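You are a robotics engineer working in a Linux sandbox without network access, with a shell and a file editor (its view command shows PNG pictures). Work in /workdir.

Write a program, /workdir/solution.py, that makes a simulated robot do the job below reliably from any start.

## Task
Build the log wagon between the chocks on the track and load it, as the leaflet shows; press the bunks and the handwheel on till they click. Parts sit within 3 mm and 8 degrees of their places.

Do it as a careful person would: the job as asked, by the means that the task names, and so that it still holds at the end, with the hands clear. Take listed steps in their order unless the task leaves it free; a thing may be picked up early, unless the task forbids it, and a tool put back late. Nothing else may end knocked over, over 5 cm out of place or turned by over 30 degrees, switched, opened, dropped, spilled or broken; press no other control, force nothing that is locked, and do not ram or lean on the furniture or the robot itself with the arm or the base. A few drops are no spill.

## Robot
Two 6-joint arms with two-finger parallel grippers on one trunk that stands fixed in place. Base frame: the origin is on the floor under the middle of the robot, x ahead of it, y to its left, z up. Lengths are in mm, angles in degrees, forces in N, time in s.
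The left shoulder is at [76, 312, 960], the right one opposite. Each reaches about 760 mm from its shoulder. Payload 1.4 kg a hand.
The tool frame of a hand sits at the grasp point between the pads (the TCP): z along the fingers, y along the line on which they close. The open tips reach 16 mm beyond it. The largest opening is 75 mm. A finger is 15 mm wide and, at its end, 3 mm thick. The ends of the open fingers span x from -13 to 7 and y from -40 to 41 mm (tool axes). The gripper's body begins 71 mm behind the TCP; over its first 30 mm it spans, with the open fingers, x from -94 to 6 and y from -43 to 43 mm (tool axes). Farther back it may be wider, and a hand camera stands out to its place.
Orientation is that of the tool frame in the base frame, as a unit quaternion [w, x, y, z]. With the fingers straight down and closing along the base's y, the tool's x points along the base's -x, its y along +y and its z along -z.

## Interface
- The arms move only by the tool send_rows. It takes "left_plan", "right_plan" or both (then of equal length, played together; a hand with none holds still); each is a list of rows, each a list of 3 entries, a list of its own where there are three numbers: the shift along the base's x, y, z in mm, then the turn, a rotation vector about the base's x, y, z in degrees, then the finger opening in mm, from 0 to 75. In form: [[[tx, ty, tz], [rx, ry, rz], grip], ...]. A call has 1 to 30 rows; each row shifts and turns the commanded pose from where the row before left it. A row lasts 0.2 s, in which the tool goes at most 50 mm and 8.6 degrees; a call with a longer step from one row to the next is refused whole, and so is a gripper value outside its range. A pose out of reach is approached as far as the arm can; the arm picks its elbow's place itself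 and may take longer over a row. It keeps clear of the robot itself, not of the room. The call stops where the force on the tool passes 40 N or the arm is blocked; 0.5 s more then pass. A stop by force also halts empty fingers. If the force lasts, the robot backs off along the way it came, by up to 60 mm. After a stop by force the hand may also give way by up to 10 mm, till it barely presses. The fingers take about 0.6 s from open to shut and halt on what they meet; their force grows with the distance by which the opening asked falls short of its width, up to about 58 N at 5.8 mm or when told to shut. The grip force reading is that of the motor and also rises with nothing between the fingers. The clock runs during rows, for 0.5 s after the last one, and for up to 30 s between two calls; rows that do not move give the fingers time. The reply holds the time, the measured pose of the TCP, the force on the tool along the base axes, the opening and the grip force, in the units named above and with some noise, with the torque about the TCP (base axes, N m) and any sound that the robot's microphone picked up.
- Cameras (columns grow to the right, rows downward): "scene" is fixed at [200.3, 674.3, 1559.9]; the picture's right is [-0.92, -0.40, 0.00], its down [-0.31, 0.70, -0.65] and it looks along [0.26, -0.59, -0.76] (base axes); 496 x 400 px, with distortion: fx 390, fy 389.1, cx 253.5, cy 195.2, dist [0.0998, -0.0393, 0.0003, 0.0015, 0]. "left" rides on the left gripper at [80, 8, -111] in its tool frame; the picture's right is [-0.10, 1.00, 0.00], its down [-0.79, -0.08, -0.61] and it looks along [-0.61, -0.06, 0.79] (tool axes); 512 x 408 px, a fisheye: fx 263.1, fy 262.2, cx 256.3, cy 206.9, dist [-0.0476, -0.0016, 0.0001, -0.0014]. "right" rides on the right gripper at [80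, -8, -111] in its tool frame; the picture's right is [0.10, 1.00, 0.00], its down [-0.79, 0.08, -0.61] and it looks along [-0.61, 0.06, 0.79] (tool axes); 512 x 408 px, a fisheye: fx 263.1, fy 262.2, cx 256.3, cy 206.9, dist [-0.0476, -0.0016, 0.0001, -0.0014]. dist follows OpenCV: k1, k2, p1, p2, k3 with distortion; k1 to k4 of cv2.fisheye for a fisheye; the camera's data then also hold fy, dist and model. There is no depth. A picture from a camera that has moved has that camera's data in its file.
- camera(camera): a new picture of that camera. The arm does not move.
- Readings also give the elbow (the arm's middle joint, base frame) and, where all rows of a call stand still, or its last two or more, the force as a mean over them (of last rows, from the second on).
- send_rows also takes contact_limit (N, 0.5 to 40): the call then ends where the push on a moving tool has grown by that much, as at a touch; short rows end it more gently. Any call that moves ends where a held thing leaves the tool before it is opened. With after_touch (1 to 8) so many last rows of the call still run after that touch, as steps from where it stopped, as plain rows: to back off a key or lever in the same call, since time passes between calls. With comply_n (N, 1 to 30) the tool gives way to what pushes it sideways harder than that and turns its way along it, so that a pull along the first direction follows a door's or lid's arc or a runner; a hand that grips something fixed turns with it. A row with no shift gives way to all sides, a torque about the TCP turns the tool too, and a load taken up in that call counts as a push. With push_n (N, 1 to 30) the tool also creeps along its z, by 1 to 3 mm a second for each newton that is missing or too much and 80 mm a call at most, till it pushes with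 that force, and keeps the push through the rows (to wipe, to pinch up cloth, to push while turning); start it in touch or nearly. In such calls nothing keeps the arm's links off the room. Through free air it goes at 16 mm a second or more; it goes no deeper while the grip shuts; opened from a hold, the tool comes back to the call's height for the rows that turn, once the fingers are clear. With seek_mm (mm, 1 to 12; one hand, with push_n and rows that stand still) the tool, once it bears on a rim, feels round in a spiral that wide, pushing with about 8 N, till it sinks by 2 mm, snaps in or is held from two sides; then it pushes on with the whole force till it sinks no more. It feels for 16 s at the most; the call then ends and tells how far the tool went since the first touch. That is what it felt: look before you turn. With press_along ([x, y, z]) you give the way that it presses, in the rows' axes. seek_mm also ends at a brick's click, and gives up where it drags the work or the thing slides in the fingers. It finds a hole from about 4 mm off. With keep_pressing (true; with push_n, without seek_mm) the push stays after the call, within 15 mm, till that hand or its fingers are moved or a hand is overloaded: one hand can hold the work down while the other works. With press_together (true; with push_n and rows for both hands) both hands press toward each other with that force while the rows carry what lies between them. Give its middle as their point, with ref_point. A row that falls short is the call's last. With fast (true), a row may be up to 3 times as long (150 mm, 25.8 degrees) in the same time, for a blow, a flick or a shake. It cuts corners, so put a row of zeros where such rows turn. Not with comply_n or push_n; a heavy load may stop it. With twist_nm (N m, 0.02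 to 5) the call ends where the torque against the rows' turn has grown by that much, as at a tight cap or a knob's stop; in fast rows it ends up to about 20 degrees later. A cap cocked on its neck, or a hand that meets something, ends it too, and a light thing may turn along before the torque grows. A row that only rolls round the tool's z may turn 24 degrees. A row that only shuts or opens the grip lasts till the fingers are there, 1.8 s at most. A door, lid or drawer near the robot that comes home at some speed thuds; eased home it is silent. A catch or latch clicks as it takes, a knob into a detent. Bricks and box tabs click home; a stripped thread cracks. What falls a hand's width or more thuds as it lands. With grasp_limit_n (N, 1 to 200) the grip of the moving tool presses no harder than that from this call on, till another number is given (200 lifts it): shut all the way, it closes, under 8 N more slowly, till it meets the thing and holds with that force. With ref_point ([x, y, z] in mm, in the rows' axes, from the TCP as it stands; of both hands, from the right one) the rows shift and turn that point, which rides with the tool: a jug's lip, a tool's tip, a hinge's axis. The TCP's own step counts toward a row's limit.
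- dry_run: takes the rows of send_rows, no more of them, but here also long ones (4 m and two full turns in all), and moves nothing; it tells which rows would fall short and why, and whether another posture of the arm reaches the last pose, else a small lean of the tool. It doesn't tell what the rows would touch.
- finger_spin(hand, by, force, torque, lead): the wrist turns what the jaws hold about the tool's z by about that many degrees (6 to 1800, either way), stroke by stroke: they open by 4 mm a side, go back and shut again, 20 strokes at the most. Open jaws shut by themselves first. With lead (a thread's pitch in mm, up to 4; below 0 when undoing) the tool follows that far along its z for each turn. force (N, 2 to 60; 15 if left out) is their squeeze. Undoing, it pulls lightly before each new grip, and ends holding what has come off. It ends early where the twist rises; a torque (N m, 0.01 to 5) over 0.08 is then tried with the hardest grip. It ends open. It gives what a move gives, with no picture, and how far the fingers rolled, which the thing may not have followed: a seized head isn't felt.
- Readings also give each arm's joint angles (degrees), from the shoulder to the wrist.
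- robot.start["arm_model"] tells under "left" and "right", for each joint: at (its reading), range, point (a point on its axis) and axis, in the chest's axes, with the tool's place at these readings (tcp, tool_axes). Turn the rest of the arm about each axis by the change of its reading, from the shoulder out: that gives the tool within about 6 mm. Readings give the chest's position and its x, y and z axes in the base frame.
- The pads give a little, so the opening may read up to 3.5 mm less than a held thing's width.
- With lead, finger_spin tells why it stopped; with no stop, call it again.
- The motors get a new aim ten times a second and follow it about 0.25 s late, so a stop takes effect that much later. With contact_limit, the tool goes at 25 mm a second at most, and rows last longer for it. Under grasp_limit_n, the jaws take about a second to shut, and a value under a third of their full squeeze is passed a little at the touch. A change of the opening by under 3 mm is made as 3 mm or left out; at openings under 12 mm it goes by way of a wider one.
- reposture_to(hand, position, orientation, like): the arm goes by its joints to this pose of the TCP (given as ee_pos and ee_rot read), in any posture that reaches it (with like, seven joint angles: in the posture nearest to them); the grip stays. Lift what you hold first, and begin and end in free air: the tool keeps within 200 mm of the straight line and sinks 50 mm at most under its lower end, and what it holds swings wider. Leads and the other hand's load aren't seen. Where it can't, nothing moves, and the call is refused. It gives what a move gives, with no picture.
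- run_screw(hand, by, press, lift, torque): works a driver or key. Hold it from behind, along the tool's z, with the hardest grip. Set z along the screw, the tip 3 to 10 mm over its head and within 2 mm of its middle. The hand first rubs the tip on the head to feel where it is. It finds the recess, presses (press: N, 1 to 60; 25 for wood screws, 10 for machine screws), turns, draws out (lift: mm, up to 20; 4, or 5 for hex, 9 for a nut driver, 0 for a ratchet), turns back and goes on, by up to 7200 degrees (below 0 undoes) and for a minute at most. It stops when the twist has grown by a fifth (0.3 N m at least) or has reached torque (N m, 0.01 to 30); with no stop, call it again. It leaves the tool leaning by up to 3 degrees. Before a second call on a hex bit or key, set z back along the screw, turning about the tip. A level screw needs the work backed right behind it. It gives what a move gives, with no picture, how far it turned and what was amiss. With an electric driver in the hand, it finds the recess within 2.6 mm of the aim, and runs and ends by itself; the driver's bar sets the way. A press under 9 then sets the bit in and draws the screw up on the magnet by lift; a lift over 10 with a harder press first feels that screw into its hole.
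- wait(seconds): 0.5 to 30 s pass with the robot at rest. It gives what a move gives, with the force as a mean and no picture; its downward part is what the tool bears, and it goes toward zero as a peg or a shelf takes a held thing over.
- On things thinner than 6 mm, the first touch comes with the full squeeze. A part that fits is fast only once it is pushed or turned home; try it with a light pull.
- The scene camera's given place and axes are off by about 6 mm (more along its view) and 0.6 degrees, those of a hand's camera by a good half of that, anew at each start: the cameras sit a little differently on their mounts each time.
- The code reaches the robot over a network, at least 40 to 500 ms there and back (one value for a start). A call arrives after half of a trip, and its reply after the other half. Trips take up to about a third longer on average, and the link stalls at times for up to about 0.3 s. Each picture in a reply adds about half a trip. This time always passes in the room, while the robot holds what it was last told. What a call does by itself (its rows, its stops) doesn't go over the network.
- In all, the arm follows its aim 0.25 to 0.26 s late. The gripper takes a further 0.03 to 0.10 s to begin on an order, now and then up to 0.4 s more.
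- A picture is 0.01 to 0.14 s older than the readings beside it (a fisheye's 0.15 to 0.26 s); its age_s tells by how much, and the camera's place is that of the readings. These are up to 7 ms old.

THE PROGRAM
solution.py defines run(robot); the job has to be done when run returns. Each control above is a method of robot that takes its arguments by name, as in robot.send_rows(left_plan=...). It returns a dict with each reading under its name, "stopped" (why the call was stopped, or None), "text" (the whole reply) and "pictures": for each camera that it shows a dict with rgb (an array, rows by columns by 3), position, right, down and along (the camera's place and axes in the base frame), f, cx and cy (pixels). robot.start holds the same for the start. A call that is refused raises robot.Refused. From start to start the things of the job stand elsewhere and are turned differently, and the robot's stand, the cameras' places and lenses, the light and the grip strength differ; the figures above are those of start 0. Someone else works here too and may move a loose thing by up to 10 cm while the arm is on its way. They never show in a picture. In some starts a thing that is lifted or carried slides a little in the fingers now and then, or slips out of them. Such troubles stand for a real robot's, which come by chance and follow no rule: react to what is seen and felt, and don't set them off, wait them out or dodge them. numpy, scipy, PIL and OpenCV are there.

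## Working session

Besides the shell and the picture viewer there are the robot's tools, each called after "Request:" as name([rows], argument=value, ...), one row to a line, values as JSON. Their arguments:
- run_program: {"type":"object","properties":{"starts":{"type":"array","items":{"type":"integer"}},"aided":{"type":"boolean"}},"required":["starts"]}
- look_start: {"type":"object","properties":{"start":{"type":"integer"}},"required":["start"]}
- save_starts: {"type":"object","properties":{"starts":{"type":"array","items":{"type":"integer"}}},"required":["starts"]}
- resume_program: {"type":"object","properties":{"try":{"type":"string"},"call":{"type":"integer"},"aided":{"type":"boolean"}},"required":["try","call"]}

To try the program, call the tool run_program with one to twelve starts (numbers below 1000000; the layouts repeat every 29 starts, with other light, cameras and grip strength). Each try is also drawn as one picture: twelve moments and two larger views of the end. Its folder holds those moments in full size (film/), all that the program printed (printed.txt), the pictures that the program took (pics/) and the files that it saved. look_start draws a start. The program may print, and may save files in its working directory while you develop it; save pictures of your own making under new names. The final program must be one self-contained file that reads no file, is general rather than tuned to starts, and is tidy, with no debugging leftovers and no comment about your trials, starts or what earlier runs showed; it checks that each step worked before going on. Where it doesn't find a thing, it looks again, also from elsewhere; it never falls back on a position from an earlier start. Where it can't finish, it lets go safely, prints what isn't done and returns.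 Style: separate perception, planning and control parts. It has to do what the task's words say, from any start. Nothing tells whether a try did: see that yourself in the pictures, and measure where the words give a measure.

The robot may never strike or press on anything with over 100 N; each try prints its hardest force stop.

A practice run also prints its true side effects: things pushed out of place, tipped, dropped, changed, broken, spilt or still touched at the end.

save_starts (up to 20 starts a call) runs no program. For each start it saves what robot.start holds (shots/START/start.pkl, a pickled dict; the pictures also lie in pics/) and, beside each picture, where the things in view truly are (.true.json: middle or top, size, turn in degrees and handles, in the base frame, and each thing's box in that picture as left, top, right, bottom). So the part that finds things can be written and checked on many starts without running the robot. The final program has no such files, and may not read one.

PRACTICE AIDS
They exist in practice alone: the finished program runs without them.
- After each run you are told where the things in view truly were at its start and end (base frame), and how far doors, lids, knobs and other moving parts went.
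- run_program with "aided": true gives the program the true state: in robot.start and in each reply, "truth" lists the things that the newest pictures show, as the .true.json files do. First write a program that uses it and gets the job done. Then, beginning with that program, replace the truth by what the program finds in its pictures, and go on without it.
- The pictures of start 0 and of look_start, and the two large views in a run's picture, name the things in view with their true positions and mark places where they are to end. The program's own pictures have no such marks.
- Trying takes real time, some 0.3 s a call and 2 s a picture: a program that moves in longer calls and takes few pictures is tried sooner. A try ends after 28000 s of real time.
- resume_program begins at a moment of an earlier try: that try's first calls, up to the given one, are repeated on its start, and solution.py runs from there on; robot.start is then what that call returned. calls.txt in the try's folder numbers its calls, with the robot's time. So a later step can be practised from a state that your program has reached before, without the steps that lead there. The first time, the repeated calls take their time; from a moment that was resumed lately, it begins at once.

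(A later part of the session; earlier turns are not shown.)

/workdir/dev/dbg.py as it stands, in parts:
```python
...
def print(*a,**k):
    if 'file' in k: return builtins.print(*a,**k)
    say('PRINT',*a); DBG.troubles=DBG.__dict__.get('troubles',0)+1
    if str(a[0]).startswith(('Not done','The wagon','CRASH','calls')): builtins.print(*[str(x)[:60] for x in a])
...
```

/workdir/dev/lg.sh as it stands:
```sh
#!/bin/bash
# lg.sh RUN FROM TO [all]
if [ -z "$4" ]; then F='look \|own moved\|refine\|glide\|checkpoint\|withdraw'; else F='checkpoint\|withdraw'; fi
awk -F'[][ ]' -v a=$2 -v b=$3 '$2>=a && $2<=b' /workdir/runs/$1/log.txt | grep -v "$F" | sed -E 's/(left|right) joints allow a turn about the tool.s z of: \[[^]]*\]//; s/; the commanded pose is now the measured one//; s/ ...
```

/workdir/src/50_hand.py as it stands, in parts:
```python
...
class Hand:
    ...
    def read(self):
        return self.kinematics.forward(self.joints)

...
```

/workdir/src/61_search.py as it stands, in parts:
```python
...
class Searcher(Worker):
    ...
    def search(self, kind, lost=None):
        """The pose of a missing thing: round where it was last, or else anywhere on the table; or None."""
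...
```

```bash
cd /workdir && cat src/62_place.py src/40_paths.py
```

```text
# ======================================================================================================
# Control: putting a part in its place
# ======================================================================================================

class Fitting:
    """Puts the part that a hand holds in a place, while the other hand watches.

    Where the part does not enter, it is tried a little aside: mostly along the pads, where its place is least sure."""

    OFFSETS = ((0, 0), (0, 0), (-1.2, 0), (1.2, 0), (-2.3, 0), (2.3, 0), (0, 0.9), (0, -0.9))

    def __init__(self, worker, hand, place):
        self.worker, self.scene, self.hand, self.place = worker, worker.scene, hand, place
        self.part, self.helper, self.eyes = hand.held, worker.other(hand), [hand]
        self.depth, self.hold, self.turned, self.clicks = place.kind.depth, None, np.eye(4), worker.link.clicks

    def run(self):
        self.bring()
        along = unit(np.cross(self.hold.tool[:3, 1], EZ))
        for offset in np.array(self.OFFSETS) @ [along, np.cross(EZ, along)]:
            self.align(offset)
            if self.enter(offset):
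                break
            self.hand.line(self.tool_at(self.depth + 16), 4, learn=False)
        else:
            raise Trouble(f"the {self.place.name} does not go in")
        if self.worker.link.popped and not self.clicked:
            raise Trouble("a part has come unsnapped")
        self.place.take_in(self.part)
        self.place.clicked = self.place.snaps and self.clicked
        self.worker.let_go(self.hand, self.hold)
        spreads = {self.part: LET_GO} | dict.fromkeys(self.neighbours(), LAID) | self.bearers()
        self.worker.see(self.eyes, spreads, {self.part: [self.place.over()]} | self.rockings())

    @property
    def clicked(self):
        return self.worker.link.clicks > self.clicks

    def goal(self, height):
        return self.place.over(height) @ self.turned

    def tool_at(self, height):
        return self.goal(height) @ inverse(self.part.own)

    def bearers(self):
        """The parts under the place, with how far each may have moved."""
        return {thing: SEATED for thing in self.scene.things
                if self.place.below.part.rides_on(thing) and thing.kind not in LANDMARKS}

    def neighbours(self):
        """The parts that the work may have pushed aside."""
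        return []

    def rockings(self):
        """How the frame may stand while a part bears on it beyond its wheels."""
        below, x = self.place.below, self.place.own[0, 3]
        if abs(x) <= AXLE_X or below.kind is not FRAME:
            return {}
        axle = pose((np.sign(x) * AXLE_X, 0, SEAT_Z))
        return {below.part: [below.over() @ axle @ spun(EY, np.sign(x) * angle) @ inverse(axle) for angle in (0, 1.5, 3, 4.5, 6)]}

    def see(self):
        self.worker.see(self.eyes, {self.part: IN_HAND} | self.bearers(), self.rockings())

    def bring(self):
        """Carries the part to above its place, and brings the other camera to where it sees the work."""
        hand, part, goal = self.hand, self.part, self.place.over()
        self.hold = plan_release(hand.arm, part, hand.opening + 1.5, goal, self.scene.room + self.scene.solids(part), True)
        if self.hold is None:
            raise Trouble(f"the {self.place.name} can't be put in with this grip")
        self.turned = inverse(goal) @ self.hold.tool @ part.own
        self.worker.go(hand, hand.arm.solve(self.tool_at(self.place.entry)))
        working = union(hand.arm.solids(hand.arm.solve(self.tool_at(height)), hand.opening + 16)
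                        for height in (0, self.place.entry + 12))
        point = apply(self.place.over(self.depth / 2), part.kind.centre)
        own_sight = unit(point - apply(self.hold.tool, hand.arm.mount[:3, 3]))
        screens = hand.arm.solids(hand.arm.solve(self.hold.tool), hand.opening) + self.scene.solids(part)
        screens, marks = screens.near(point, 200), apply(self.place.over(self.depth / 2), part.kind.shape.skin[:24])

        def fault(eye):
            shown, apart = 1 - screens.hides(marks, eye).mean(), 1 - (unit(point - eye) @ own_sight) ** 2
            return -3 * np.log(max(shown * apart, 0.01))

        if self.worker.face(self.helper, point, 190, 35, range(-60, 61, 20), working.grown(ARMS_APART) + part.solids, fault):
            self.eyes.append(self.helper)
        self.see()

    def align(self, offset):
        """Brings the part to just above where it enters, by what the cameras see."""
        hand = self.hand
        for attempt in range(4):
            if attempt or self.place.entry > self.depth + 20:
                hand.line(self.tool_at(self.depth + 17), 4)
            hand.line(self.tool_at(self.depth + 8), 2.5)
            self.see()
            for height in (4.5, 1.5):
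                goal = shifted(self.goal(self.depth + height), offset)
                hand.glide(self.part.own[:3, 3], goal[:3, 3])
            if np.linalg.norm((self.part.pose - goal)[:2, 3]) < 0.8 and gap(self.part.pose, goal)[1] < 1.5:
                break

    def lower(self, height, offset):
        """Lets the part down to a height, or till it is held up; gives the height at which it shows."""
        self.hand.glide(self.part.own[:3, 3], self.goal(height)[:3, 3] + offset, 0.9, 3)
        self.see()
        return self.place.miss(self.part)[0][2]

    def enter(self, offset):
        """Lets the part down into its place, all but the last bit, which it falls; tells whether it went in."""
        if self.lower(self.depth - 3.5, offset) > self.depth - 1.8:
            return False
        return self.lower(2, offset) < self.depth - 2.8


class Laying(Fitting):
    """Puts in a log, which nothing but the hand brings to its place lengthwise.

    To leave a margin, one that lands near the end of its tolerance is laid again, each time less strictly."""

    def run(self):
        self.place.end_play = 1.8 + 0.5 * self.place.tries
        super().run()
        self.place.tries += 1
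        self.place.end_play += 0.8 * self.place.filled

    def neighbours(self):
        return [log for log in self.scene.of(LOG) if log.carrier is self.place.below.part and log is not self.part]

    def enter(self, offset):
        if not super().enter(offset):
            return False
        for _ in range(3):
            if abs(self.place.miss(self.part)[0][0]) < 1.0:
                break
            self.hand.line(self.tool_at(8), 3)
            self.lower(2, np.zeros(3))
        return True


class Pressing(Fitting):
    """Puts in a part and presses it on before it lets go."""

    def enter(self, offset):
        self.lower(self.depth - 4, offset)
        if not self.entered and np.linalg.norm(self.place.miss(self.part)[0][:2]) < 2.5:
            self.hand.feel_in()
            self.see()
        if self.entered and not self.clicked:
            self.hand.glide(self.part.own[:3, 3], self.goal(1)[:3, 3], 0.9, 3)
        if self.entered and not self.clicked:
            self.worker.press(self.hand)
            if not self.clicked:
                self.see()
        return self.clicked or self.place.holds(self.part)

    @property
    def entered(self):
        return self.clicked or self.place.miss(self.part)[0][2] < self.depth - 2.5


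class Snapping:
    """Grasps a part that sits loosely in its place and presses it home, while the other hand keeps the wagon from tipping.

    One that shows to be right down after three full presses is home, though its click was not heard."""

    def __init__(self, worker, place):
        self.worker, self.place, self.part, self.frame = worker, place, place.part, place.below.part
        self.hand = worker.right if place.own[0, 3] > 0 else worker.left
        self.helper = worker.other(self.hand)

    def run(self):
        worker, hand, helper, clicks = self.worker, self.hand, self.helper, self.worker.link.clicks
        self.part.pose = self.place.over(1)
        plan = plan_snapping(hand.arm, helper.arm, self.place, worker.scene)
        if plan is None:
            raise Trouble(f"the hands have no room to press the {self.place.name} on")
        hold, touch = plan
        worker.park(hand)
        worker.touch(helper, touch, self.frame)
        worker.grasp(hand, self.part, hold)
        try:
            worker.press(hand, [(helper, touch.tip)])
        finally:
            self.place.clicked = worker.link.clicks > clicks
        self.place.tries += 1
        worker.let_go(hand, hold)
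        helper.rise(HOVER)
        worker.see([hand, helper], {self.part: SEATED if self.place.clicked else LET_GO, self.frame: SEATED})
        self.place.clicked |= self.place.tries >= 3 and self.place.miss(self.part)[0][2] < 0.7
        if not self.place.clicked:
            raise Trouble(f"the {self.place.name} did not click")
# ======================================================================================================
# Planning: room for the arm
# ======================================================================================================

DOWN = np.diag([-1.0, 1.0, -1.0])
ARMS_APART = 26.0
PARKED = np.array([-28.0, 5, 104, 60, 90, 0])
PLINTH = box((-200, 166), both_ways(440), (0, 908))


def finger_spheres():
    """Rows of (x, distance from the pad's plane, z, radius, margin) that fill a finger."""
    rows, z = [], Fingers.Z[-1] - 1.2
    while z > Fingers.Z[0]:
        radius = np.interp(z, Fingers.Z, Fingers.THICK) / 2
        front, back = Fingers.FRONT - radius, np.interp(z, Fingers.Z, Fingers.BACK) + radius
        margin = np.interp(z, (-40, 8), (2.5, 0.5))
        rows += [(x, radius, z, radius, margin) for x in np.linspace(back, front, int((front - back) / radius / 2) + 2)]
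        z -= 1.7 * radius
    return np.array(rows)


FINGER_SPHERES = finger_spheres()


class Arm:
    """An arm as the planner sees it: true joint angles, in the mat's coordinates."""

    def __init__(self, start, side):
        self.side = side
        self.kinematics = Kinematics(start, side)
        self.calibration = Calibration(self.kinematics)

    @property
    def origin(self):
        return self.calibration.state[Calibration.ORIGIN]

    @property
    def mount(self):
        return self.calibration.mount

    @property
    def base(self):
        return self.kinematics.points[0] + self.origin

    def solve(self, tools):
        return self.kinematics.solve(pose(-self.origin) @ tools)

    def forward(self, q):
        return pose(self.origin) @ self.kinematics.forward(q)

    def spare(self, q):
        return self.kinematics.spare(q - self.calibration.state[:6] * [0, 0, 0, 1, 1, 1])

    def spheres(self, q, opening):
        """Spheres that fill the arm at an array of postures: centres, radii, and the margins they want."""
        tool, points, axes = self.kinematics.chain(q)
        fingers = [FINGER_SPHERES * [1, side, 1, 1, 1] + [0, side * opening / 2, 0, 0, 0] for side in SIDES]
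        lens = self.mount[:3, 3]
        body = [(x, y, -80, 13, 2) for x in np.linspace(-82, -6, 4) for y in np.linspace(-34, 34, 5)]
        body += [(-44, 0, z, 33, 4) for z in (-110, -135, -160)] + [(-80, 0, -102, 20, 3)]
        body += [(*p, 6, 3) for p in np.linspace((-5, 0, -125), lens - 12 * self.mount[:3, 2], 7)[:-1]]
        body += [(*lens - 12 * self.mount[:3, 2], 17, 2)]
        hand = np.concatenate([*fingers, body])
        centres = hand[:, :3] @ tool[..., :3, :3].swapaxes(-1, -2) + tool[..., None, :3, 3]
        links = [points[..., a, :] + share * (points[..., a + 1, :] - points[..., a, :])
                 for a in (1, 2) for share in np.linspace(0.2, 1, 5)]
        links += [points[..., 4, :], points[..., 4, :] - 30 * axes[..., 4, :]]
        return (np.concatenate([centres, np.stack(links, -2)], -2) + self.origin,
                np.r_[hand[:, 3], [44] * 10, 36, 36], np.r_[hand[:, 4], [8] * 12])

    def solids(self, q, opening):
        """The arm as an obstacle for the other one."""
        tool, points, axes = self.kinematics.chain(q)
        hand = union([Fingers(opening).body, box((-95, 8), both_ways(max(opening / 2 + 26, 47)), (-95, -60)),
                      cylinder((-44, 0, -90), (-44, 0, -200), 34),
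                      box((-20, 104), self.mount[1, 3] + np.array([-16, 16]), (-138, -100))])
        links = [cylinder(points[k] - 40 * unit(points[k + 1] - points[k]),
                          points[k + 1] + 40 * unit(points[k + 1] - points[k]), 45) for k in (1, 2)]
        links.append(cylinder(points[4] + 30 * axes[4], points[4] - 70 * axes[4], 36))
        return (hand.at(tool) + union(links)).at(pose(self.origin))

    def own_room(self, q):
        """Room between the hand and the robot's plinth and upper arm, which the robot judges by its readings."""
        tool, points, axes = self.kinematics.chain(q - self.calibration.state[:6])
        hand = np.array([(-44, 0, -110, 37), (-44, 0, -160, 37), (-80, 0, -102, 23), (0, 0, -20, 45), (0, 0, -70, 40),
                         (-82, -32, -80, 15), (-82, 32, -80, 15), (*self.mount[:3, 3] - 12 * self.mount[:3, 2], 19)])
        centres = hand[:, :3] @ tool[:, :3, :3].swapaxes(1, 2) + tool[:, None, :3, 3]
        centres = np.concatenate([centres, points[:, 3:5], (points[:, 4] - 30 * axes[:, 4])[:, None]], 1)
        shoulder, link = points[:, 1:2], points[:, 2:3] - points[:, 1:2]
        along = np.clip(((centres - shoulder) * link).sum(2) / (link * link).sum(2), -0.2, 1)
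        to_link = np.linalg.norm(centres - shoulder - along[..., None] * link, axis=2) - 58
        to_plinth = PLINTH.distance(centres.reshape(-1, 3)).reshape(centres.shape[:2])
        return (np.minimum(to_link, to_plinth) - np.r_[hand[:, 3], 52, 44, 44]).min(1)

    def clearances(self, q, opening, groups, load=None):
        """Room (mm) beyond the margins at a list of postures: a row for the robot itself, and one for each group of solids.

        load is points in the tool's axes."""
        centres, radii, margins = self.spheres(q, opening)
        need, own = radii + margins, self.own_room(q)
        rooms = np.full((len(groups), len(q)), 30.0)
        if load is not None:
            tools = self.forward(q)
            centres = np.concatenate([centres, load @ tools[:, :3, :3].swapaxes(1, 2) + tools[:, None, :3, 3]], 1)
            need = np.r_[need, np.zeros(len(load))]
        low, high = centres.min(0), centres.max(0)
        for batch, (room, solids) in itertools.product(np.array_split(np.argsort(need), 4), zip(rooms, groups)):
            a, b = low[batch].min(0), high[batch].max(0)
            near = solids.near((a + b) / 2, np.linalg.norm(b - a) / 2 + need[batch].max() + 30)
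            distance = near.distance(centres[:, batch].reshape(-1, 3)).reshape(len(q), -1)
            np.minimum(room, (distance - need[batch]).min(1), out=room)
        return np.r_[[np.where(own < 0, own, 30.0)], rooms]

    def clearance(self, q, opening, obstacles, load=None):
        return self.clearances(q, opening, [obstacles], load).min(0)


def plan_path(arm, start, goal, opening, groups, load=None, roundabout=True):
    """Postures that lead from start to goal with room to spare, or None.

    Near its ends the way may come as close to each group of obstacles as those ends do. If it can, it keeps
    a wider berth but straight above them, since the arm strays from its way as it swings."""
    ends, sway = np.array([start, goal]), np.array([1, 1, 0.7, 0.5, 0.5, 0.4])
    end_rooms = arm.clearances(ends, opening, groups, load)[:, None]
    end_tools, marks = arm.forward(ends), np.array([np.eye(4)[3], arm.mount[:, 3]]).T

    def roomy(q, berth):
        offsets = (arm.forward(q)[:, None] - end_tools) @ marks
        away, aside = np.linalg.norm(offsets[..., 0], axis=2), np.linalg.norm(offsets[:, :, :2], axis=2).max(2)
        need = np.minimum(np.minimum(end_rooms, 0.5 * end_rooms) - 0.5 + 0.15 * away, 14) + np.minimum(0.3 * aside, berth)
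        return (arm.clearances(q, opening, groups, load) >= need.min(2)).all(0)

    def free(a, b, berth):
        q = np.linspace(a, b, int(np.abs((b - a) * sway).max() / 1.5) + 2)
        return all(roomy(part, berth).all() for part in (q[::5], q))

    lifts = np.pad([(-4, -2, 4), (-9, 0, 4), (-16, 5, 4), (-25, 16, 0), (-38, 32, 0), (-55, 50, 0)], ((0, 0), (1, 2)))
    nodes = np.concatenate([*ends[:, None] + lifts, *(arm.solve(pose(height * EZ) @ end_tools) for height in (25, 60, 120))])
    scatter = np.random.default_rng(0).normal(size=(160, 6)) * np.linspace(4, 22, 160)[:, None] / sway
    scatter += np.resize(np.r_[ends, ends, nodes[4:8]], scatter.shape)
    for vias, berth in ((nodes, 12), (nodes, 0), (np.r_[nodes, scatter], 0))[:2 + roundabout]:
        if free(start, goal, berth):
            return [goal]
        vias = vias[(arm.spare(vias) > -3) & (vias[:, 2] < 150)]
        route = shortest_route(np.r_[ends, vias[roomy(vias, berth)] if len(vias) else vias], sway, lambda *leg: free(*leg, berth))
        if route is not None:
            return route
    return None


def shortest_route(nodes, scale, free):
    """The nodes after the first on the shortest free way to the second, or None; legs are judged only when needed."""
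    lengths = np.linalg.norm((nodes[:, None] - nodes) * scale, axis=2) + 3
    judged = {}
    for _ in range(300):
        before = csgraph.dijkstra(lengths, indices=1, return_predecessors=True)[1]
        if before[0] < 0:
            break
        route = [0]
        while route[-1] != 1:
            route.append(before[route[-1]])
        for a, b in zip(route, route[1:]):
            if (a, b) not in judged:
                judged[a, b] = judged[b, a] = free(nodes[a], nodes[b])
            if not judged[a, b]:
                lengths[a, b] = lengths[b, a] = 0
                break
        else:
            return list(nodes[route[1:]])
    return None


def parked(arm, room):
    """A posture in which the arm is folded up and swung as far aside as the room allows."""
    postures = PARKED + np.outer(np.arange(0, 41, 5), np.eye(6)[0])
    return postures[np.argmax(arm.clearance(postures, 75, room) > 12)]


def plan_views(arm, target, opening, obstacles, distance, elevation, azimuths=(0,), fault=None):
    """Postures from which the camera sees the target from about one of those ways, the best first.

    Azimuth 0 is from the shoulder. fault tells what else speaks against a place of the camera."""
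    bearing = np.degrees(np.arctan2(*(target - arm.base)[1::-1]))
    tools, costs = [], []
    asides = sorted({azimuth + aside for azimuth in azimuths for aside in (0, -20, 20, -40, 40)})
    slopes = [slope for slope in elevation - np.array([0, 10, 20, 32, -10, -20]) if 14 < slope < 86]
    for far, slope, aside in itertools.product((1.0, 1.17, 1.33, 1.5, 1.9, 2.4), slopes, asides):
        heading = about(EZ, bearing + aside)
        eye = target - far * distance * heading @ about(EY, slope) @ EX
        cost = 6 * (far - 1) + ((slope - elevation) / 16) ** 2 + (np.abs(aside - np.array(azimuths)).min() / 35) ** 2
        cost += fault(eye) if fault else 0
        for off in (12, 22, 32):
            rot = heading @ about(EY, slope - off - np.degrees(np.arcsin(arm.mount[2, 2]))) @ DOWN
            tools.append(pose(eye - rot @ arm.mount[:3, 3], rot))
            costs.append(cost + ((off - 22) / 16) ** 2)
    q = arm.solve(np.array(tools))
    order = np.argsort(costs + (np.maximum(q[:, 0] - 45, 0) / 12) ** 2)
    order = order[(arm.spare(q[order]) > 8) & (q[order, 2] < 140)]
    for batch in np.array_split(order, len(order) // 12 + 1) if len(order) else ():
        yield from q[batch[(arm.clearance(q[batch], opening, obstacles) > 12) & (arm.own_room(q[batch]) > 8)]]
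```

```bash
cd /workdir && cat src/50_hand.py src/24_scene.py
```

```text
# ======================================================================================================
# Control: driving one arm
# ======================================================================================================

class Trouble(Exception):
    """A step did not work."""


class Link:
    """The robot, with its latest readings. A stop sets the aims of both hands to where they are."""

    def __init__(self, robot):
        self.robot, self.reading, self.hands = robot, robot.start, []
        self.clicks, self.popped = 0, False

    def call(self, name, **arguments):
        try:
            reply = getattr(self.robot, name)(**arguments)
        except self.robot.Refused as refusal:
            raise Trouble(f"{name} was refused: {refusal}") from refusal
        if "left_ee_pos" in reply:
            self.reading = reply
        for hand in self.hands if reply.get("stopped") else ():
            hand.forget_aim()
        heard = reply["text"].partition("heard:")[2].partition("\n")[0]
        self.clicks += "snap" in heard or "click" in heard
        self.popped |= "pop" in heard
        return reply


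class Hand:
    """Moves an arm to true poses.

    A joint follows its motor with some play, and the motor trails its aim by its friction, so each joint
    is led by both. The aims are kept with a slow offset in them; a quicker one fades as the arm moves.
    Under a load the motors give way, by so many degrees to the newton metre."""

    PLAY = np.array([0.15, 0.055, 0.0, 0.0, 0.11, 0.06])
    TRAIL = np.array([0.08, 0.28, 0.13, 0.58, 0.6, 0.58])
    GIVE = np.array([0.2, 0.19, 0.19, 4.9, 5.0, 5.0])

    def __init__(self, link, side):
        self.link, self.side = link, side
        self.arm = Arm(link.reading, side)
        self.kinematics, self.calibration = self.arm.kinematics, self.arm.calibration
        self.forget_aim()
        self.last_joints = self.motors
        self.asked_opening = min(self.opening, 75.0)
        self.held, self.carrier = None, None
        picture = link.reading["pictures"][side]
        self.lens, self.mount_support = Lens(picture), 0.4
        self.nominal_mount = self.calibration.mount = inverse(self.read) @ View(picture, self.lens, self.opening).pose

    @property
    def motors(self):
        return self.kinematics.solve(read_pose(self.link.reading, self.side))

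    @property
    def joints(self):
        motors = self.motors
        self.last_joints = np.clip(self.last_joints, motors - self.PLAY, motors + self.PLAY)
        return self.last_joints

    @property
    def read(self):
        return self.kinematics.forward(self.joints)

    @property
    def tool(self):
        return self.calibration.tool(self.read)

    pose = tool

    @property
    def solids(self):
        return self.arm.solids(self.posture, self.opening)

    @property
    def load(self):
        return None if self.held is None else apply(self.held.own, self.held.kind.shape.skin)

    @property
    def posture(self):
        return self.arm.solve(self.tool)

    @property
    def opening(self):
        return self.link.reading[self.side + "_opening"]

    @property
    def grips(self):
        """Whether the fingers are shut on something."""
        return self.asked_opening == 0 and self.opening > 1.5

    @property
    def force(self):
        return np.array(self.link.reading[self.side + "_wrist_force"])

    def joints_for(self, tool):
        return self.kinematics.solve(self.calibration.reading_for(tool))

    def rows(self, aims):
        """Rows that take the commanded pose through these joint angles."""
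        poses, rows = self.kinematics.forward(np.array([self.aim, *aims])), []
        for a, b in zip(poses, poses[1:]):
            count = int((np.array(gap(a, b)) / (45, 8.2)).max()) + 1
            step = difference(b, a) / count
            rows += [[step[:3].tolist(), np.degrees(step[3:]).tolist(), self.asked_opening]] * count
        return rows

    def send(self, rows, **options):
        return self.link.call("send_rows", **{self.side + "_plan": rows}, **options)

    def move(self, rows):
        reply = self.send(rows)
        if reply["stopped"] or "out of reach" in reply["text"]:
            self.forget_aim()
            raise Trouble(f"the {self.side} arm was stopped: {reply['stopped'] or 'out of reach'}")

    def still(self, count=1):
        return [[[0.0] * 3, [0.0] * 3, self.asked_opening]] * count

    def forget_aim(self):
        self.aim, self.wander, self.strain = self.motors, np.zeros(6), np.zeros(6)

    def follow(self, path, learn=True):
        """Leads the joints through a list of angles. Where the arm turns out to bear on something, it goes back."""
        path, before, first_motors, slack = np.array(path), self.joints, self.motors, self.PLAY + self.TRAIL
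        lead, aims = np.clip(self.aim + self.wander - before, -slack, slack), []
        for q, step in zip(path, np.diff(path, axis=0, prepend=before[None])):
            share = np.clip(np.abs(step) / (0.3 * slack), 0, 1)
            lead = share * np.sign(step) * slack + (1 - share) * lead
            aims.append(q + lead)
        points = self.kinematics.forward(np.array([self.aim + self.wander, *aims]))[:, :3, 3]
        length = np.linalg.norm(np.diff(points, axis=0), axis=1).sum()
        self.wander = self.wander * np.exp(-length / 9)
        aims = self.kinematics.within(aims - self.wander)
        rows = self.rows(aims) + self.still()
        for first in range(0, len(rows), 30):
            self.move(rows[first:first + 30])
        self.aim = aims[-1]
        for q in path:
            self.last_joints = np.where(np.abs(q - path[-1]) > 1.5 * slack, q, self.last_joints)
        if learn and np.linalg.norm(self.force) > 16 and gap(self.read, self.kinematics.forward(path[-1]))[0] > 7:
            self.follow([*path[-2::-1], before], learn=False)
            raise Trouble(f"the {self.side} arm has met something")
        if learn:
            self._learn_aim(first_motors, lead, length)

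    def _learn_aim(self, before, lead, length):
        """A motor that has moved tells where its aim lies; one that stuck, that it lies near."""
        now, believed = self.motors, self.aim + self.wander
        slid = (np.abs(now - before) > 0.04) & ((length < 30) | (np.abs(lead) > 0.8 * self.TRAIL))
        way = np.sign(now - before if length < 30 else lead)
        surprise = np.where(slid, now + way * self.TRAIL, np.clip(believed, now - self.TRAIL, now + self.TRAIL)) - believed
        size = gap(self.kinematics.forward(believed + surprise), self.kinematics.forward(believed))[0]
        lasting = max(np.interp(length, (20, 150), (0.15, 0.6)), np.interp(size, (2, 6), (0.15, 0.8)))
        self.aim = self.aim + lasting * surprise
        self.wander = self.wander + (1 - lasting) * np.array([0.6, 0.3, 0.6, 0.1, 0, 0]) * surprise

    def swing(self, route):
        """Goes through true postures by the joints, gently when it carries something."""
        q, stride = self.posture, (14, 5) if self.held else (32, 6.2)
        error = self.joints - q
        final = self.joints_for(self.arm.forward(route[-1])) - route[-1]
        path = []
        for goal in route:
            count = int(np.abs(goal - q).max() / 6) + 1
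            while np.abs(goal - q).max() > 0.01:
                leg = np.linspace(q, goal, count + 1)
                poses = self.kinematics.forward(leg)
                if (np.array([gap(a, b) for a, b in zip(poses, poses[1:])]) < stride).all():
                    path += list(leg[1:])
                    break
                count += 1 + count // 5
            q = goal
        if len(path) > 1:
            path.insert(-1, 0.7 * path[-1] + 0.3 * path[-2])
        if path:
            self.follow(np.array(path) + np.linspace(error, final, len(path) + 1)[1:])

    def line(self, tool, step=12.0, learn=True):
        """Goes straight to a true pose, if that is within reach."""
        wanted = self.calibration.reading_for(tool)
        short, lean = gap(self.kinematics.forward(self.kinematics.within(self.kinematics.solve(wanted))), wanted)
        if short > 3 or lean > 6:
            raise Trouble(f"the {self.side} arm does not reach there")
        self.towards(tool, step, learn)

    def towards(self, tool, step, learn):
        """Goes as straight and as near to a true pose as the joints allow."""
        first, last = self.read, self.calibration.reading_for(tool)
        length, angle = gap(last, first)
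        count = int(max(length / step, angle / 4)) + 1
        poses = [nudged(first, difference(last, first) * (k + 1) / count) for k in range(count)]
        self.follow(self.kinematics.solve(np.array(poses)), learn)

    def rise(self, height):
        """Goes up from what it has touched: straight up, but for open fingers, which slide out along their pads."""
        self.towards(shifted(self.tool, height * (way_out(self.tool) if self.asked_opening else EZ)), 6, learn=False)

    def shift(self, step):
        """Shifts the commanded pose, with no lead."""
        aim = self.kinematics.within(self.kinematics.solve(shifted(self.kinematics.forward(self.aim), step)))
        self.move(self.rows([aim]) + self.still())
        self.aim = aim

    def bear(self, point, force):
        """Presses straight down with a point of the tool, by leading each joint as far as it gives under that force."""
        tool, points, axes = self.kinematics.chain(self.motors)
        strain = -force * self.GIVE * np.cross(axes, apply(tool, point) - points)[:, 2] / 1000
        count = 2 + int(np.abs(strain - self.strain).max() / 2)
        aims = self.kinematics.clipped(self.aim + np.linspace(0, strain - self.strain, count + 1)[1:])
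        self.move(self.rows(aims) + self.still(2))
        self.aim, self.strain = aims[-1], self.strain + aims[-1] - self.aim

    def feel_in(self):
        """Feels round with what it holds till that sinks in, and takes the strain off again."""
        self.send(self.still(3), push_n=10, press_along=[0, 0, -1], seek_mm=3)
        self.send(self.still(10), push_n=1.5, press_along=[0, 0, -1])
        self.forget_aim()

    def steer(self, aside):
        """A small step of the command that takes a point of the tool towards a level shift."""
        out = (self.tool[:3, 3] - self.arm.base) * [1, 1, 0]
        sweep = np.radians(np.cross(self.kinematics.axes[0], out))
        swing = aside @ unit(sweep)
        idle = np.sign(swing) * self.PLAY[0] - (self.motors - self.joints)[0]
        return 0.45 * aside / max(np.linalg.norm(aside) / 2.5, 1) + 0.6 * idle * sweep * (abs(swing) > 0.35)

    def glide(self, point, goal, pace=1.0, push=4.0):
        """Comes down steadily until a point of the tool is at the goal's height, steering it to the goal.

        Gives the height left, if the hand bears hard on something or is held up though it is led lower by push."""
        led = height = (apply(self.tool, point) - goal)[2]
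        while height > 0.3 and height - led < push + 5 * (self.force[2] < 1.5) and self.force[2] < 12:
            step = min(pace, height + 0.3)
            self.shift(self.steer((goal - apply(self.tool, point)) * [1, 1, 0]) - step * EZ)
            height = (apply(self.tool, point) - goal)[2]
            led = min(led - step + 0.08, height)
        return height

    def set_opening(self, opening):
        self.asked_opening = float(np.clip(opening, 0, 75))
        self.send(self.still(2))
        return self.opening
# ======================================================================================================
# Perception: what is known of the room
# ======================================================================================================

FIXED = (0.15, 0.15, 0.15, 0.05, 0.05, 0.05)
RESTING = (3, 3, 0.7, 1.5, 1.5, 6)
SEATED = (1.0, 1.0, 0.5, 0.5, 0.5, 1.0)
GRASPED = (0.8, 0.8, 0.4, 1.5, 1.0, 3)
IN_HAND = (0.25, 0.4, 0.7, 1.0, 0.8, 1.0)
SLID = (1.5, 0.5, 5, 2, 10, 2)
LET_GO = (2.5, 2.5, 2, 4, 4, 5)
LAID = (2.0, 2.5, 0.4, 0.4, 0.4, 1.5)
PUSHED = (5, 5, 0.7, 1.5, 1.5, 14)
NEAREST_X = 245.0


def staying(first, prior):
    """A merit for fits that slightly favours those near a first pose."""
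    return lambda fit: fit.support - min(0.002 * difference(fit.pose, first) @ prior @ difference(fit.pose, first), 0.05)


class Scene:
    """The things, the latest views of them, and the parts of the room that the arms keep out of."""

    def __init__(self):
        self.things, self.views, self.origin = [], collections.deque(maxlen=16), None
        self.mat, self.headroom, self.wall = np.zeros((0, 3)), 108.0, -440.0

    @property
    def room(self):
        return self.table + self.walls

    @property
    def table(self):
        """The table, with headroom above it while there are things on it that have not been found."""
        return box((150, 1500), (-1200, 1200), (600, MAT_Z + self.headroom))

    @property
    def walls(self):
        """The wall to the right, and all that may hold a leaflet not yet found."""
        wall = box((-500, 1500), (-1500, self.wall), (0, 1800))
        return wall if self.of(LEAFLET) else wall + box((570, 1500), (-300, 330), (600, 1050))

    def of(self, *kinds):
        return [thing for thing in self.things if thing.kind in kinds]

    def solids(self, *but):
        """The solids of all things but these and what rides on them."""
        return union(thing.solids for thing in self.things if not any(thing.rides_on(other) for other in but))

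    def riders(self, part):
        """The solids of what rides on a part."""
        return union(thing.solids for thing in self.things if thing is not part and thing.rides_on(part))

    def screens(self, thing):
        return union(other.solids for other in self.things if other is not thing).near(thing.centre, 240)

    def shows(self, thing, views):
        """Whether one of the views shows a fair part of a thing."""
        return any(len(visible_lines(thing.kind.shape, thing.pose, view, self.screens(thing))[0]) > 15 for view in views)

    def bare_mat(self, xs, ys):
        """A grid of spots about the track's middle, and which of them the views show as bare mat."""
        x, y = self.of(TRACK)[0].pose[:2, 3]
        grid = np.stack(np.meshgrid(x + xs, y + ys, [MAT_Z]), -1)[:, :, 0]
        return grid, evidence(list(self.views), grid.reshape(-1, 3), "mat")[0].reshape(grid.shape[:2]) > 0.3

    def map_wall(self):
        """The wall stands just beyond where the mat is last seen."""
        grid, bare = self.bare_mat(np.arange(-220, 200, 10), np.arange(-900, -300, 5))
        self.wall = grid[bare.mean(1) > 0.15, 0, 1].min(initial=self.wall + 12) - 12

    def map_mat(self):
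        """Notes the spots before the track round which the views show bare mat, but for those too near the trunk."""
        grid, bare = self.bare_mat(np.arange(-300, -50, 10), np.arange(-220, 221, 10))
        margins = ndimage.distance_transform_edt(np.pad(ndimage.binary_closing(bare), 1))[1:-1, 1:-1]
        self.mat = grid[(margins >= 4) & (grid[..., 0] > NEAREST_X)]

    def taken(self, part):
        """Where no bit of a part may be set down: among the other things, and near the table's edge."""
        return self.solids(part) + box((0, self.mat[:, 0].min(initial=1500) - 44), both_ways(1200), (600, 1000))

    def free_spots(self, part, count=7):
        """Some spots of bare mat, well apart from all things but this one."""
        room = self.solids(part).distance(self.mat)
        spots = self.mat[room > min(0.6 * room.max(initial=0), 0.5 * part.kind.radius + 35)]
        return [spots.mean(0)[:2], *thinned(spots, count - 1)[:, :2]] if len(spots) else []

    def pick_square(self, view):
        """Moves a view by whole squares of the mat's grid, which all look alike, to where it fits the track."""
        def merit(step):
            fits = (fit_shape(TRACK.shape, shifted(track.pose, -step), [view], spread_prior(RESTING)) for track in self.of(TRACK))
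            return sum(fit.support + 0.3 * paint_score(TRACK, fit.pose, [view]) for fit in fits) - 0.04 * step.any()

        view.pose = shifted(view.pose, max(GRID * np.array(list(itertools.product((0, -1, 1), (0, -1, 1), [0]))), key=merit))

    def adjust(self, priors, views):
        """Fits the things and the views together, with the help of the landmarks that the views show."""
        landmarks = [thing for thing in self.of(*LANDMARKS)
                     if min(thing.solids.distance(np.array([view.pose[:3, 3] for view in views]))) < 260]
        priors = {thing: spread_prior(FIXED) for thing in landmarks} | priors
        if priors:
            adjust(priors, views, {thing: self.screens(thing) for thing in priors})

    def follow(self, thing, views, spread, expected=()):
        """The best fit of a thing near where it was, and the prior that holds it there.

        Where it may be expected, it is taken to be unless that fits worse."""
        if spread is IN_HAND:
            return self.follow_held(thing, views)
        prior, screens, first = spread_prior(spread), self.screens(thing), thing.pose
        loose = np.array(spread) * [1, 1, 1, *[np.pi / 180] * 3] * (np.array(spread) >= [2, 2, 2, 4, 4, 4])
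        guesses = [first, *slides(thing.kind, first, (0.1, 0.2, 0.35) if thing.kind is LOG and loose.any() else ())]
        guesses += [nudged(first, size * step) for step in np.diag(loose) if step.any() for size in (-2.5, -1, 1, 2.5)]
        fit = best_fit(thing.kind.shape, guesses, views, prior, screens, staying(first, prior), first)
        if len(expected) and (loose.any() or fit.support < 0.75):
            other = best_fit(thing.kind.shape, expected, views, spread_prior(SEATED), screens, lambda fit: fit.support)
            if other.support > fit.support - 0.08 * loose.any():
                return other, spread_prior(SEATED)
        return fit, prior

    def take_along(self, place):
        """Moves the landmark under a place along with the part that has left it, if the views bear that out."""
        landmark, part, kept = place.below.part, place.part, place.part.pose
        along = part.kind.nearest(kept, place.over()) @ inverse(place.own)
        guess = flat_pose(*along[:2, 3], landmark.pose[2, 3], yaw_of(along))
        landmark.pose = self.follow(landmark, best_views(self.views, part.centre), FIXED, [guess])[0].pose
        part.pose = kept

    def roll_along(self, place):
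        """A frame that is well out of its place but stands as high as there has rolled away on its wheelsets."""
        ahead, _, above = place.miss(place.part)[0]
        for wheelset in self.of(WHEELSET) if abs(ahead) > 10 and abs(above) < 4 else ():
            wheelset.pose = place.part.pose @ inverse(place.over()) @ wheelset.pose

    def follow_held(self, thing, views):
        """As follow. A thing is taken to keep its place in the fingers unless it fits clearly better slid or swung."""
        tool, first, screens = thing.carrier.tool, thing.pose, self.screens(thing)
        closing, up, pad = tool[:3, 1], way_out(tool), pose(apply(tool, PAD))
        grip = pose(pad[:3, 3] - first[:3, 3], np.array([np.cross(closing, up), closing, up]).T)
        firm, loose = spread_prior(IN_HAND, grip), spread_prior(SLID, grip)
        kept = fit_shape(thing.kind.shape, first, views, firm, screens=screens)
        if kept.support > 0.8:
            return kept, firm
        swung = [pad @ spun(closing, angle) @ inverse(pad) @ first for angle in (0, -5, 5, -12, 12, -25, 25)]
        guesses = [shifted(t, -drop * up) for t in swung for drop in (0, 4, 9)]
        guesses += [shifted(first, grip[:3, :3] @ step) for step in ((-3, 0, 0), (3, 0, 0), (0, 0, 3), (0, 0, 7))]
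        slid = best_fit(thing.kind.shape, guesses, views, loose, screens, staying(first, loose), first)
        return (slid, firm) if slid.support > kept.support + 0.07 else (kept, firm)
```

```bash
cd /workdir && cat src/43_pushes.py | sed -n 1,70p; python3 - <<'P'
import re,glob,numpy as np
rows=[]
for f in sorted(glob.glob('runs/07[46]_start*/log.txt')):
    L=open(f).read().split('\n')
    for i,l in enumerate(L):
        m=re.search(r'^\[(\d+).*glide (\w+) left (\S+) off \[(.*?)\] F \[(.*?)\] (\d+) calls',l)
        if m:
            off=np.array(m[4].split(),float); F=np.array(m[5].split(),float)
            nxt=next((x for x in L[i+1:i+8] if re.search(r'lower|align|take|let_go|PRINT|bear',x)),'')
            rows.append((np.linalg.norm(off),f[5:17],m[1],m[2],m[3],off,F,m[6],nxt[:100]))
o=np.array([r[0] for r in rows]); print(len(o),np.percentile(o,[50,90,99,99.5]))
for r in sorted(rows,key=lambda r:-r[0])[:25]: print('%.1f'%r[0],*r[1:])
P
```

```text
# ======================================================================================================
# Planning: steadying the wagon with the shut fingertips
# ======================================================================================================

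TIP_CORNERS = np.array([(x, y, 16.0) for x in (-4.5, 6.5) for y in (-2.4, 2.4)])
Touch = collections.namedtuple("Touch", "cost arm tool tip")


def touches(arm, point, yaws, leans, rolls, corners=TIP_CORNERS):
    """Ways to stand the lowest of some corners of the tool on a point, the most upright and least stretched first."""
    bearing = np.degrees(np.arctan2(*(point - arm.base)[1::-1]))
    yaw, lean, roll = np.radians(np.array(list(itertools.product(bearing + np.array(yaws), leans, rolls))).T)
    tools = np.tile(np.eye(4), (len(yaw), 1, 1))
    tools[:, :3, :3] = turns(EZ, yaw) @ turns(EY, -lean) @ DOWN @ turns(EZ, roll)
    heights = tools[:, 2, :3] @ corners.T
    weights = np.exp(heights.min(1, keepdims=True) - heights)
    tips = weights / weights.sum(1, keepdims=True) @ corners
    tools[:, :3, 3] = point - np.einsum("nij,nj->ni", tools[:, :3, :3], tips)
    q = arm.solve(tools)
    spare = arm.spare(q)
    costs = (lean / 0.45) ** 2 + (np.maximum(16 - spare, 0) / 9) ** 2 + (np.maximum(q[:, 0] - 45, 0) / 12) ** 2
    return [Touch(costs[k], arm, tools[k], tips[k]) for k in np.argsort(costs) if spare[k] > -3 and q[k, 0] < 67]


def first_roomy(options, obstacles, shifts, need, opening=0.0, load=None):
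    """The first of the touches that has room with its tool at each of these shifts, or None."""
    for first in range(0, len(options), 60):
        left = options[first:first + 60]
        for shift in shifts:
            if left:
                arm = left[0].arm
                q = arm.solve(pose(shift) @ np.array([touch.tool for touch in left]))
                fine = (arm.clearance(q, opening, obstacles, load) > need) & (arm.spare(q) > -4)
                left = list(itertools.compress(left, fine))
        if left:
            return left[0]
    return None


def plan_touch(arm, point, obstacles):
    """How the shut fingertips can bear straight down on a point; or None."""
    options = touches(arm, point, range(-180, 180, 30), range(0, 51, 10), range(-180, 180, 20))
    return first_roomy(options, obstacles, np.outer((4, 12, HOVER), EZ), 2)


def top_of(solids, point):
    """The highest point of the solids over a point, or None."""
    points = point + np.outer(np.arange(45, -10, -0.5), EZ)
    return next(iter(points[solids.distance(points) < 0]), None)


def plan_snapping(arm, other, place, scene):
    """How one arm holds the part in a place, and how the other's fingertips bear on the wagon's other half; or None."""
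    part, solids = place.part, scene.solids()
    ways = [grip for grip in part.kind.grips if grip.fitting]
    holds = Holds(arm, part.kind, Site(part.pose, scene.room + solids, 5), ways, leeway=1.0)
    spots = apply(place.below.part.pose, [(-np.sign(place.own[0, 3]) * x, 0, DECK_Z) for x in (AXLE_X, 22)])
    for hold in sorted(filter(None, map(holds.best, range(len(ways)))), key=lambda hold: hold.cost + hold.grip.cost)[:6]:
        pressing = union(arm.solids(arm.solve(shifted(hold.tool, height * EZ)), hold.opening) for height in (0, HOVER))
        for spot in spots:
            touch = plan_touch(other, top_of(solids, spot), scene.room + solids + pressing.grown(ARMS_APART))
            if touch:
                return hold, touch
    return None
2610 [0.56356011 1.39230025 3.40928649 4.16962271]
18.8 074_start177 1150 left -0.2 [17.5  -6.89] [ 0.4 -1.   5.3] 9 [1154 261s]    take opening 28.5
10.1 074_start193 548 right -0.1 [-9.74 -2.49] [1.6 1.  1.5] 0 [555 147s]    align [-0.36 -0.6   9.51] 0.7
10.1 074_start193 548 right -3.1 [-9.74 -2.48] [1.6 1.  1.5] 0 
8.9 076_start236 611 left -0.0 [ 8.81 -1.19] [ 4.4 -1.7  9.5] 9 [613 143s]       stake  0.48/49 0.76/55 own moved [ 0.28 -0.07  0.14  0.38  0.27 -0.  ] at [468.04  
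4.9 076_start238 571 left 4.6 [ 4.83 -0.94] [ 5.8 -1.   6.9] 9 [573 151s]       stake  0.65/52 0.75/41 own moved [-0.83 -0.13  3.29  0.28 -1.12 -0.06] at [583.78 1
4.9 074_start174 586 right -0.1 [-4.18 -2.58] [-4.7 -3.2 -1.4] 1 [588 159s]    bear left 7 clicks 2 F [ 1.2  0.3 10.2] tip [584.54 154.06 828.11] strain [ 0.   0.7  
4.7 074_start177 1163 left -1.2 [-3.99 -2.57] [-3.9  1.5 -0.4] 1 
4.7 074_start184 971 left -0.6 [ 1.29 -4.54] [ 0.1 -0.8  1.3] 2 [973 221s]       stake  0.69/35 own moved [ 0.72 -0.09 -0.01 -0.02  0.12 -0.02] at [399.11 344.05 75
4.6 074_start185 693 left 0.1 [ 2.95 -3.57] [ 3.5 -4.   2.2] 5 [695 163s]    lower 3.5 [1.39 2.95 8.27] 5.8 [ 3.5 -4.   2.2]
4.6 074_start193 133 right -5.7 [-3.08 -3.42] [ 5.4  3.7 -1.2] 1 
4.6 074_start193 133 right -2.7 [-3.08 -3.42] [ 5.4  3.7 -1.2] 0 
4.5 074_start185 671 left 0.2 [ 3.52 -2.79] [ 3.9 -4.9  2.5] 7 [673 157s]    lower 3.5 [0.91 1.7  8.18] 6.0 [ 3.9 -4.9  2.5]
4.4 076_start231 404 right 16.4 [-3.52 -2.63] [-9.8 -2.2  9.6] 2 [406 127s]    let_go [-1.4 -4.7  2.6]
4.2 074_start177 810 left 3.0 [ 4.   -1.18] [ 4.8 -2.5  3.2] 6 [812 183s]       stake  0.66/51 0.74/42 own moved [-0.53 -0.04  0.15  0.04 -0.52 -0.04] at [639.39  
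4.2 076_start245 957 right 4.3 [3.23 2.61] [5.3 4.4 4.3] 4 [959 208s]    lower 2 [-3.67  3.27  6.7 ] 1.5 [5.3 4.4 4.3]
4.1 076_start236 529 left -2.8 [2.74 3.08] [ 2.7 -1.7  0.2] 0 [533 133s]       stake  0.41/55 0.77/57 own moved [ 3.54 -0.09  0.35 -0.04  3.38  0.08] at [458.46  
4.1 076_start236 529 left -5.8 [2.72 3.04] [ 2.7 -1.7  0.2] 0 [533 133s]       stake  0.41/55 0.77/57 own moved [ 3.54 -0.09  0.35 -0.04  3.38  0.08] at [458.46  
4.0 074_start181 1122 right -2.2 [ 1.62 -3.62] [ 5.5  6.3 -1.6] 0 [1131 283s]    align [-0.59  0.8  12.09] 0.2
3.9 074_start193 552 right -0.1 [-3.79 -1.05] [ 0.1 -0.7  0.6] 0 [555 147s]    align [-0.36 -0.6   9.51] 0.7
3.9 076_start240 1099 right 0.1 [-3.35  1.91] [-5.9  2.4  1. ] 3 [1103 239s]    take opening 28.5
3.8 074_start184 1271 left 0.0 [-3.33  1.87] [-5.5  1.9 -1. ] 0 [1276 275s]    align [-0.35 -1.01 11.17] 0.5
3.8 074_start197 924 left -0.0 [-0.2   3.76] [-2.4  2.4  1.6] 1 [927 208s]    align [-0.08  0.17 10.34] 0.5
3.7 074_start185 768 left -0.6 [2.07 3.12] [-0.2  0.5  1.5] 4 [770 177s]       stake  0.68/37 own moved [0.78 1.19 0.24 0.23 0.27 0.04] at [464.86 282.15 752.41]
3.6 074_start152 919 left 2.1 [ 3.57 -0.32] [ 5.3 -0.6  3.9] 8 [921 239s]       stake  0.66/49 0.66/41 own moved [ 0.5   0.27 -0.52 -0.24  0.78  0.17] at [630.94 2
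3.5 076_start241 626 left 0.1 [-0.31  3.53] [ 2.8 -2.5  0.8] 0 [631 162s]    align [ 0.55  0.46 10.47] 0.9
```

```bash
cd /workdir && W=170 dev/lg.sh 074_start177 1128 1175 a | head -70; W=170 dev/lg.sh 076_start238 555 600 a | head -50
```

```text
1131 glide right left 0.2 off [0.38 0.04] F [ 0.9 -0.9 2.7] 4 calls
1133 let_go [ 0.8 0.6 -1.9]
1134 look 1134 right share 0.83 innov [-0.23 0.08 -0.87 -0.01 0.07 -0.01] doubt 0.26
1134 log 0.59/158 own moved [ 2.26 -0.94 0. 0.05 -0.02 0.2 ] at [434.73 55.03 756.33]
1134 set_down None
1134 PLAN top log [434.73 55.03 756.33] left cost 5.2 take [-0.38 -0.66 -0.64] 46 put [ 0.12 -0.77 -0.63] 38 stage None 1.4s
1138 look 1138 left share 0.91 innov [ 1.06 -0.03 -0.32 0.1 -0.03 0.21] doubt 0.23
1138 log 0.59/123 own moved [-1.52 -1.57 0.22 -0.62 0.36 -0.55] at [433.21 53.46 756.55]
1140 >> send_rows {} None / the left forearm leant on something, up to 11 N
1141 look 1141 left share 0.89 innov [ 1.18 -0.64 2.42 -0.1 -0.24 -0.09] doubt 0.21
1141 log 0.57/103 own moved [ 1.75 -1.54 -0.01 0.19 -0.1 0.94] at [434.95 51.93 756.54]
1142 >> send_rows {} None / the left forearm leant on something, up to 14 N
1143 >> send_rows {} None / the left forearm leant on something, up to 14 N
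1144 >> send_rows {} None / the left forearm leant on something, up to 15 N
1145 >> send_rows {} None / the left forearm leant on something, up to 14 N
1146 >> send_rows {} None / the left forearm leant on something, up to 15 N
1147 >> send_rows {} None / the left forearm leant on something, up to 16 N
1148 >> send_rows {} None / the left forearm leant on something, up to 16 N
1149 >> send_rows {} None / the left forearm leant on something, up to 16 N
1150 >> send_rows {} None / the left forearm leant on something, up to 16 N
1150 glide left left -0.2 off [17.5 -6.89] F [ 0.4 -1. 5.3] 9 calls
1151 >> send_rows {} None / the left forearm leant on something, up to 16 N
1152 look 1152 left share 0.91 innov [ 1.06 -0.5 0.32 -0.07 -0.39 -0.1 ] doubt 0.24
1152 log MISSING 0.12/91 own moved [0. 0. 0. 0. 0. 0.] at [452.77 41.57 759.32]
1153 >> send_rows {} None / the left forearm leant on something, up to 15 N
1154 look 1154 left share 0.00 innov [-0.32 0.06 0.48 -0.11 -0.03 -0.05] doubt 0.51
1154 log 0.56/91 own moved [ 0.86 -0.01 0.77 1.43 -1.25 1.34] at [445.18 43.25 780.69]
1154 take opening 28.5
1159 look 1158 left share 0.96 innov [ 0.22 2.23 -1.15 0.3 0.34 0.08] doubt 0.37
1159 look 1159 right share 0.00 innov [-1.27 1.97 -0.32 -0.24 -0.02 0.42] doubt 0.81
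1159 log 0.56/91 0.63/62 own moved [ 0.56 -0.23 0.35 0.17 0.52 0.1 ] at [593.52 51. 892.78]
1159 frame 0.66/42 0.49/268 own moved [ 0.77 0.87 0.37 -0.2 -0.1 -0.13] at [600.26 45.26 774.68]
1162 look 1161 left share 0.94 innov [-0.27 -0.69 0.28 -0.13 -0.03 -0.1 ] doubt 0.32
1162 look 1162 right share 0.00 innov [-0.3 0.58 -0.28 -0.03 -0.02 0.03] doubt 0.66
1162 log 0.56/91 0.60/57 own moved [-0.1 -0.03 -0.12 0.06 -0.12 -0.01] at [596.1 44.34 886.44]
1162 frame 0.69/46 0.51/271 own moved [-0.13 0.29 0.31 -0.12 -0.48 0.36] at [600.55 45.38 774.97]
1163 glide left left -1.2 off [-3.99 -2.57] F [-3.9 1.5 -0.4] 1 calls
1167 glide left left -0.2 off [-1.28 -0.88] F [-5.4 0.8 0.4] 4 calls
1171 look 1170 left share 0.95 innov [ 0.28 0.12 -0.93 0.09 -0.05 0.1 ] doubt 0.31
1171 look 1171 right share 0.00 innov [-0.05 -0.03 -0.22 -0.1 0.06 -0.03] doubt 0.60
1171 log 0.56/91 0.65/61 own moved [ 0.35 -0.12 0.28 0.15 0.33 0.11] at [600.35 46.88 889.46]
1171 frame 0.73/50 0.48/265 own moved [-0.12 -0.58 -0.17 -0.2 0.34 -0.54] at [599.95 45.48 774.76]
1174 glide left left 0.2 off [0.04 0.33] F [4.1 0.4 0.5] 3 calls
555 look 554 left share 0.94 innov [ 0.26 0.61 0.92 0.16 -0.19 -0.05] doubt 0.40
555 look 555 right share 0.87 innov [ 0.17 0.31 -0.36 -0.18 -0.28 0.3 ] doubt 0.55
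555 stake 0.64/57 0.77/48 own moved [ 1.5 0.12 -4.5 -0.07 -0.64 0.12] at [575.03 105.47 851.95]
555 frame 0.76/258 0.78/453 own moved [-0.15 -0.37 0.52 -0.26 -0.09 -0.1 ] at [541.36 156.44 774.4 ]
555 bunk 0.82/112 0.75/106 own moved [ 0.04 -0.33 0.2 -0.01 -0.02 0.16] at [541.28 104.3 815.71]
558 look 557 left share 0.93 innov [ 0.34 0.2 -0.35 0.1 0.01 0.06] doubt 0.32
558 look 558 right share 0.91 innov [ 0.22 -0.05 -0.3 -0. 0.07 0.06] doubt 0.39
558 stake 0.68/59 0.59/48 own moved [ 1. 0.14 -3.07 -0.01 0.24 0.12] at [579.42 104.05 839.71]
558 frame 0.81/247 0.77/453 own moved [ 0.04 0.1 -0.01 -0.05 -0.01 0.01] at [541.45 156.28 774.34]
558 bunk 0.84/110 0.77/106 own moved [ 0.01 -0.11 0.01 0.07 -0.04 0.02] at [541.3 104.14 815.66]
559 glide left left -0.6 off [-2.43 2.08] F [ 7.5 -1.4 0.2] 1 calls
562 glide left left 4.4 off [ 0.19 -0.17] F [ 0.8 -0.1 1.8] 3 calls
562 align [ 0.2 0.18 14.86] 0.3
571 glide left left 4.6 off [ 4.83 -0.94] F [ 5.8 -1. 6.9] 9 calls
573 look 572 left share 0.91 innov [ 0.9 0.34 1.16 -0.02 -0.27 0.08] doubt 0.34
573 look 573 right share 0.91 innov [-0.15 0.25 -0.1 -0.03 0.03 0.07] doubt 0.38
573 stake 0.65/52 0.75/41 own moved [-0.83 -0.13 3.29 0.28 -1.12 -0.06] at [583.78 101. 828.78]
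573 frame MISSING 0.12/244 0.20/453 own moved [0. 0. 0. 0. 0. 0.] at [541.47 156.18 774.32]
573 bunk MISSING 0.16/109 0.29/103 own moved [ 0. 0. 0. -0. 0. 0.] at [541.31 104.04 815.64]
573 PRINT far stake of the right bunk: the frame is not where it was
578 look 578 right share 0.96 innov [ 0.34 -0.3 -0.86 -0.37 -0.13 0.1 ] doubt 0.51
580 look 580 right share 0.94 innov [ 0.05 0.03 -1.41 -0.11 -0.05 -0.03] doubt 0.49
581 FORCE right 8 [-7.4 -3.5 -1.1] learn True 12 held None lag 2.4
582 look 582 right share 0.96 innov [ 0.23 -0.33 0.24 -0.09 0.08 0.23] doubt 0.56
582 search [541.83 156.25 774.45]
584 FORCE left 8 [-6. 6. -0.3] learn True 40 held stake lag 3.4
587 look 586 left share 0.92 innov [-1.19 0.04 -1.14 0.12 0.33 -0.05] doubt 0.40
587 look 587 right share 0.92 innov [ 0.47 -0.23 0.6 0.03 -0.23 0.13] doubt 0.59
587 stake 0.65/57 0.80/51 own moved [-0.57 -0.03 0.33 -0.05 -0.64 -0.01] at [575.54 103.34 846.57]
587 frame 0.76/331 0.77/387 own moved [-0.13 -0.14 -0.26 0.04 0.1 -0.06] at [541.76 156.29 774.16]
587 bunk 0.80/123 0.75/124 own moved [-0.03 -0.05 0.08 -0.06 0.05 0.07] at [541.42 104.2 815.59]
590 look 589 left share 0.87 innov [ 0.47 0.15 0.59 0.02 -0.14 0.07] doubt 0.36
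590 look 590 right share 0.92 innov [ 0. 0.04 -0.05 -0.1 0.05 0.01] doubt 0.45
590 stake 0.69/57 0.81/48 own moved [-0.07 -0.01 0.04 -0.03 -0.13 0. ] at [576.92 102.15 837.58]
590 frame 0.75/336 0.77/386 own moved [-0.02 -0.13 0.08 -0.1 -0.08 0.01] at [541.68 156.22 774.2 ]
590 bunk 0.81/120 0.75/102 own moved [-0.05 0.02 -0.11 0.1 0.01 -0.05] at [541.43 104.25 815.59]
592 glide left left -2.1 off [-1.69 -0.59] F [ 2. -1.6 0.7] 2 calls
595 glide left left -0.2 off [-0.04 0.65] F [ 0.7 -0.8 0.4] 3 calls
595 align [-0.65 -0.05 10.31] 0.1
```

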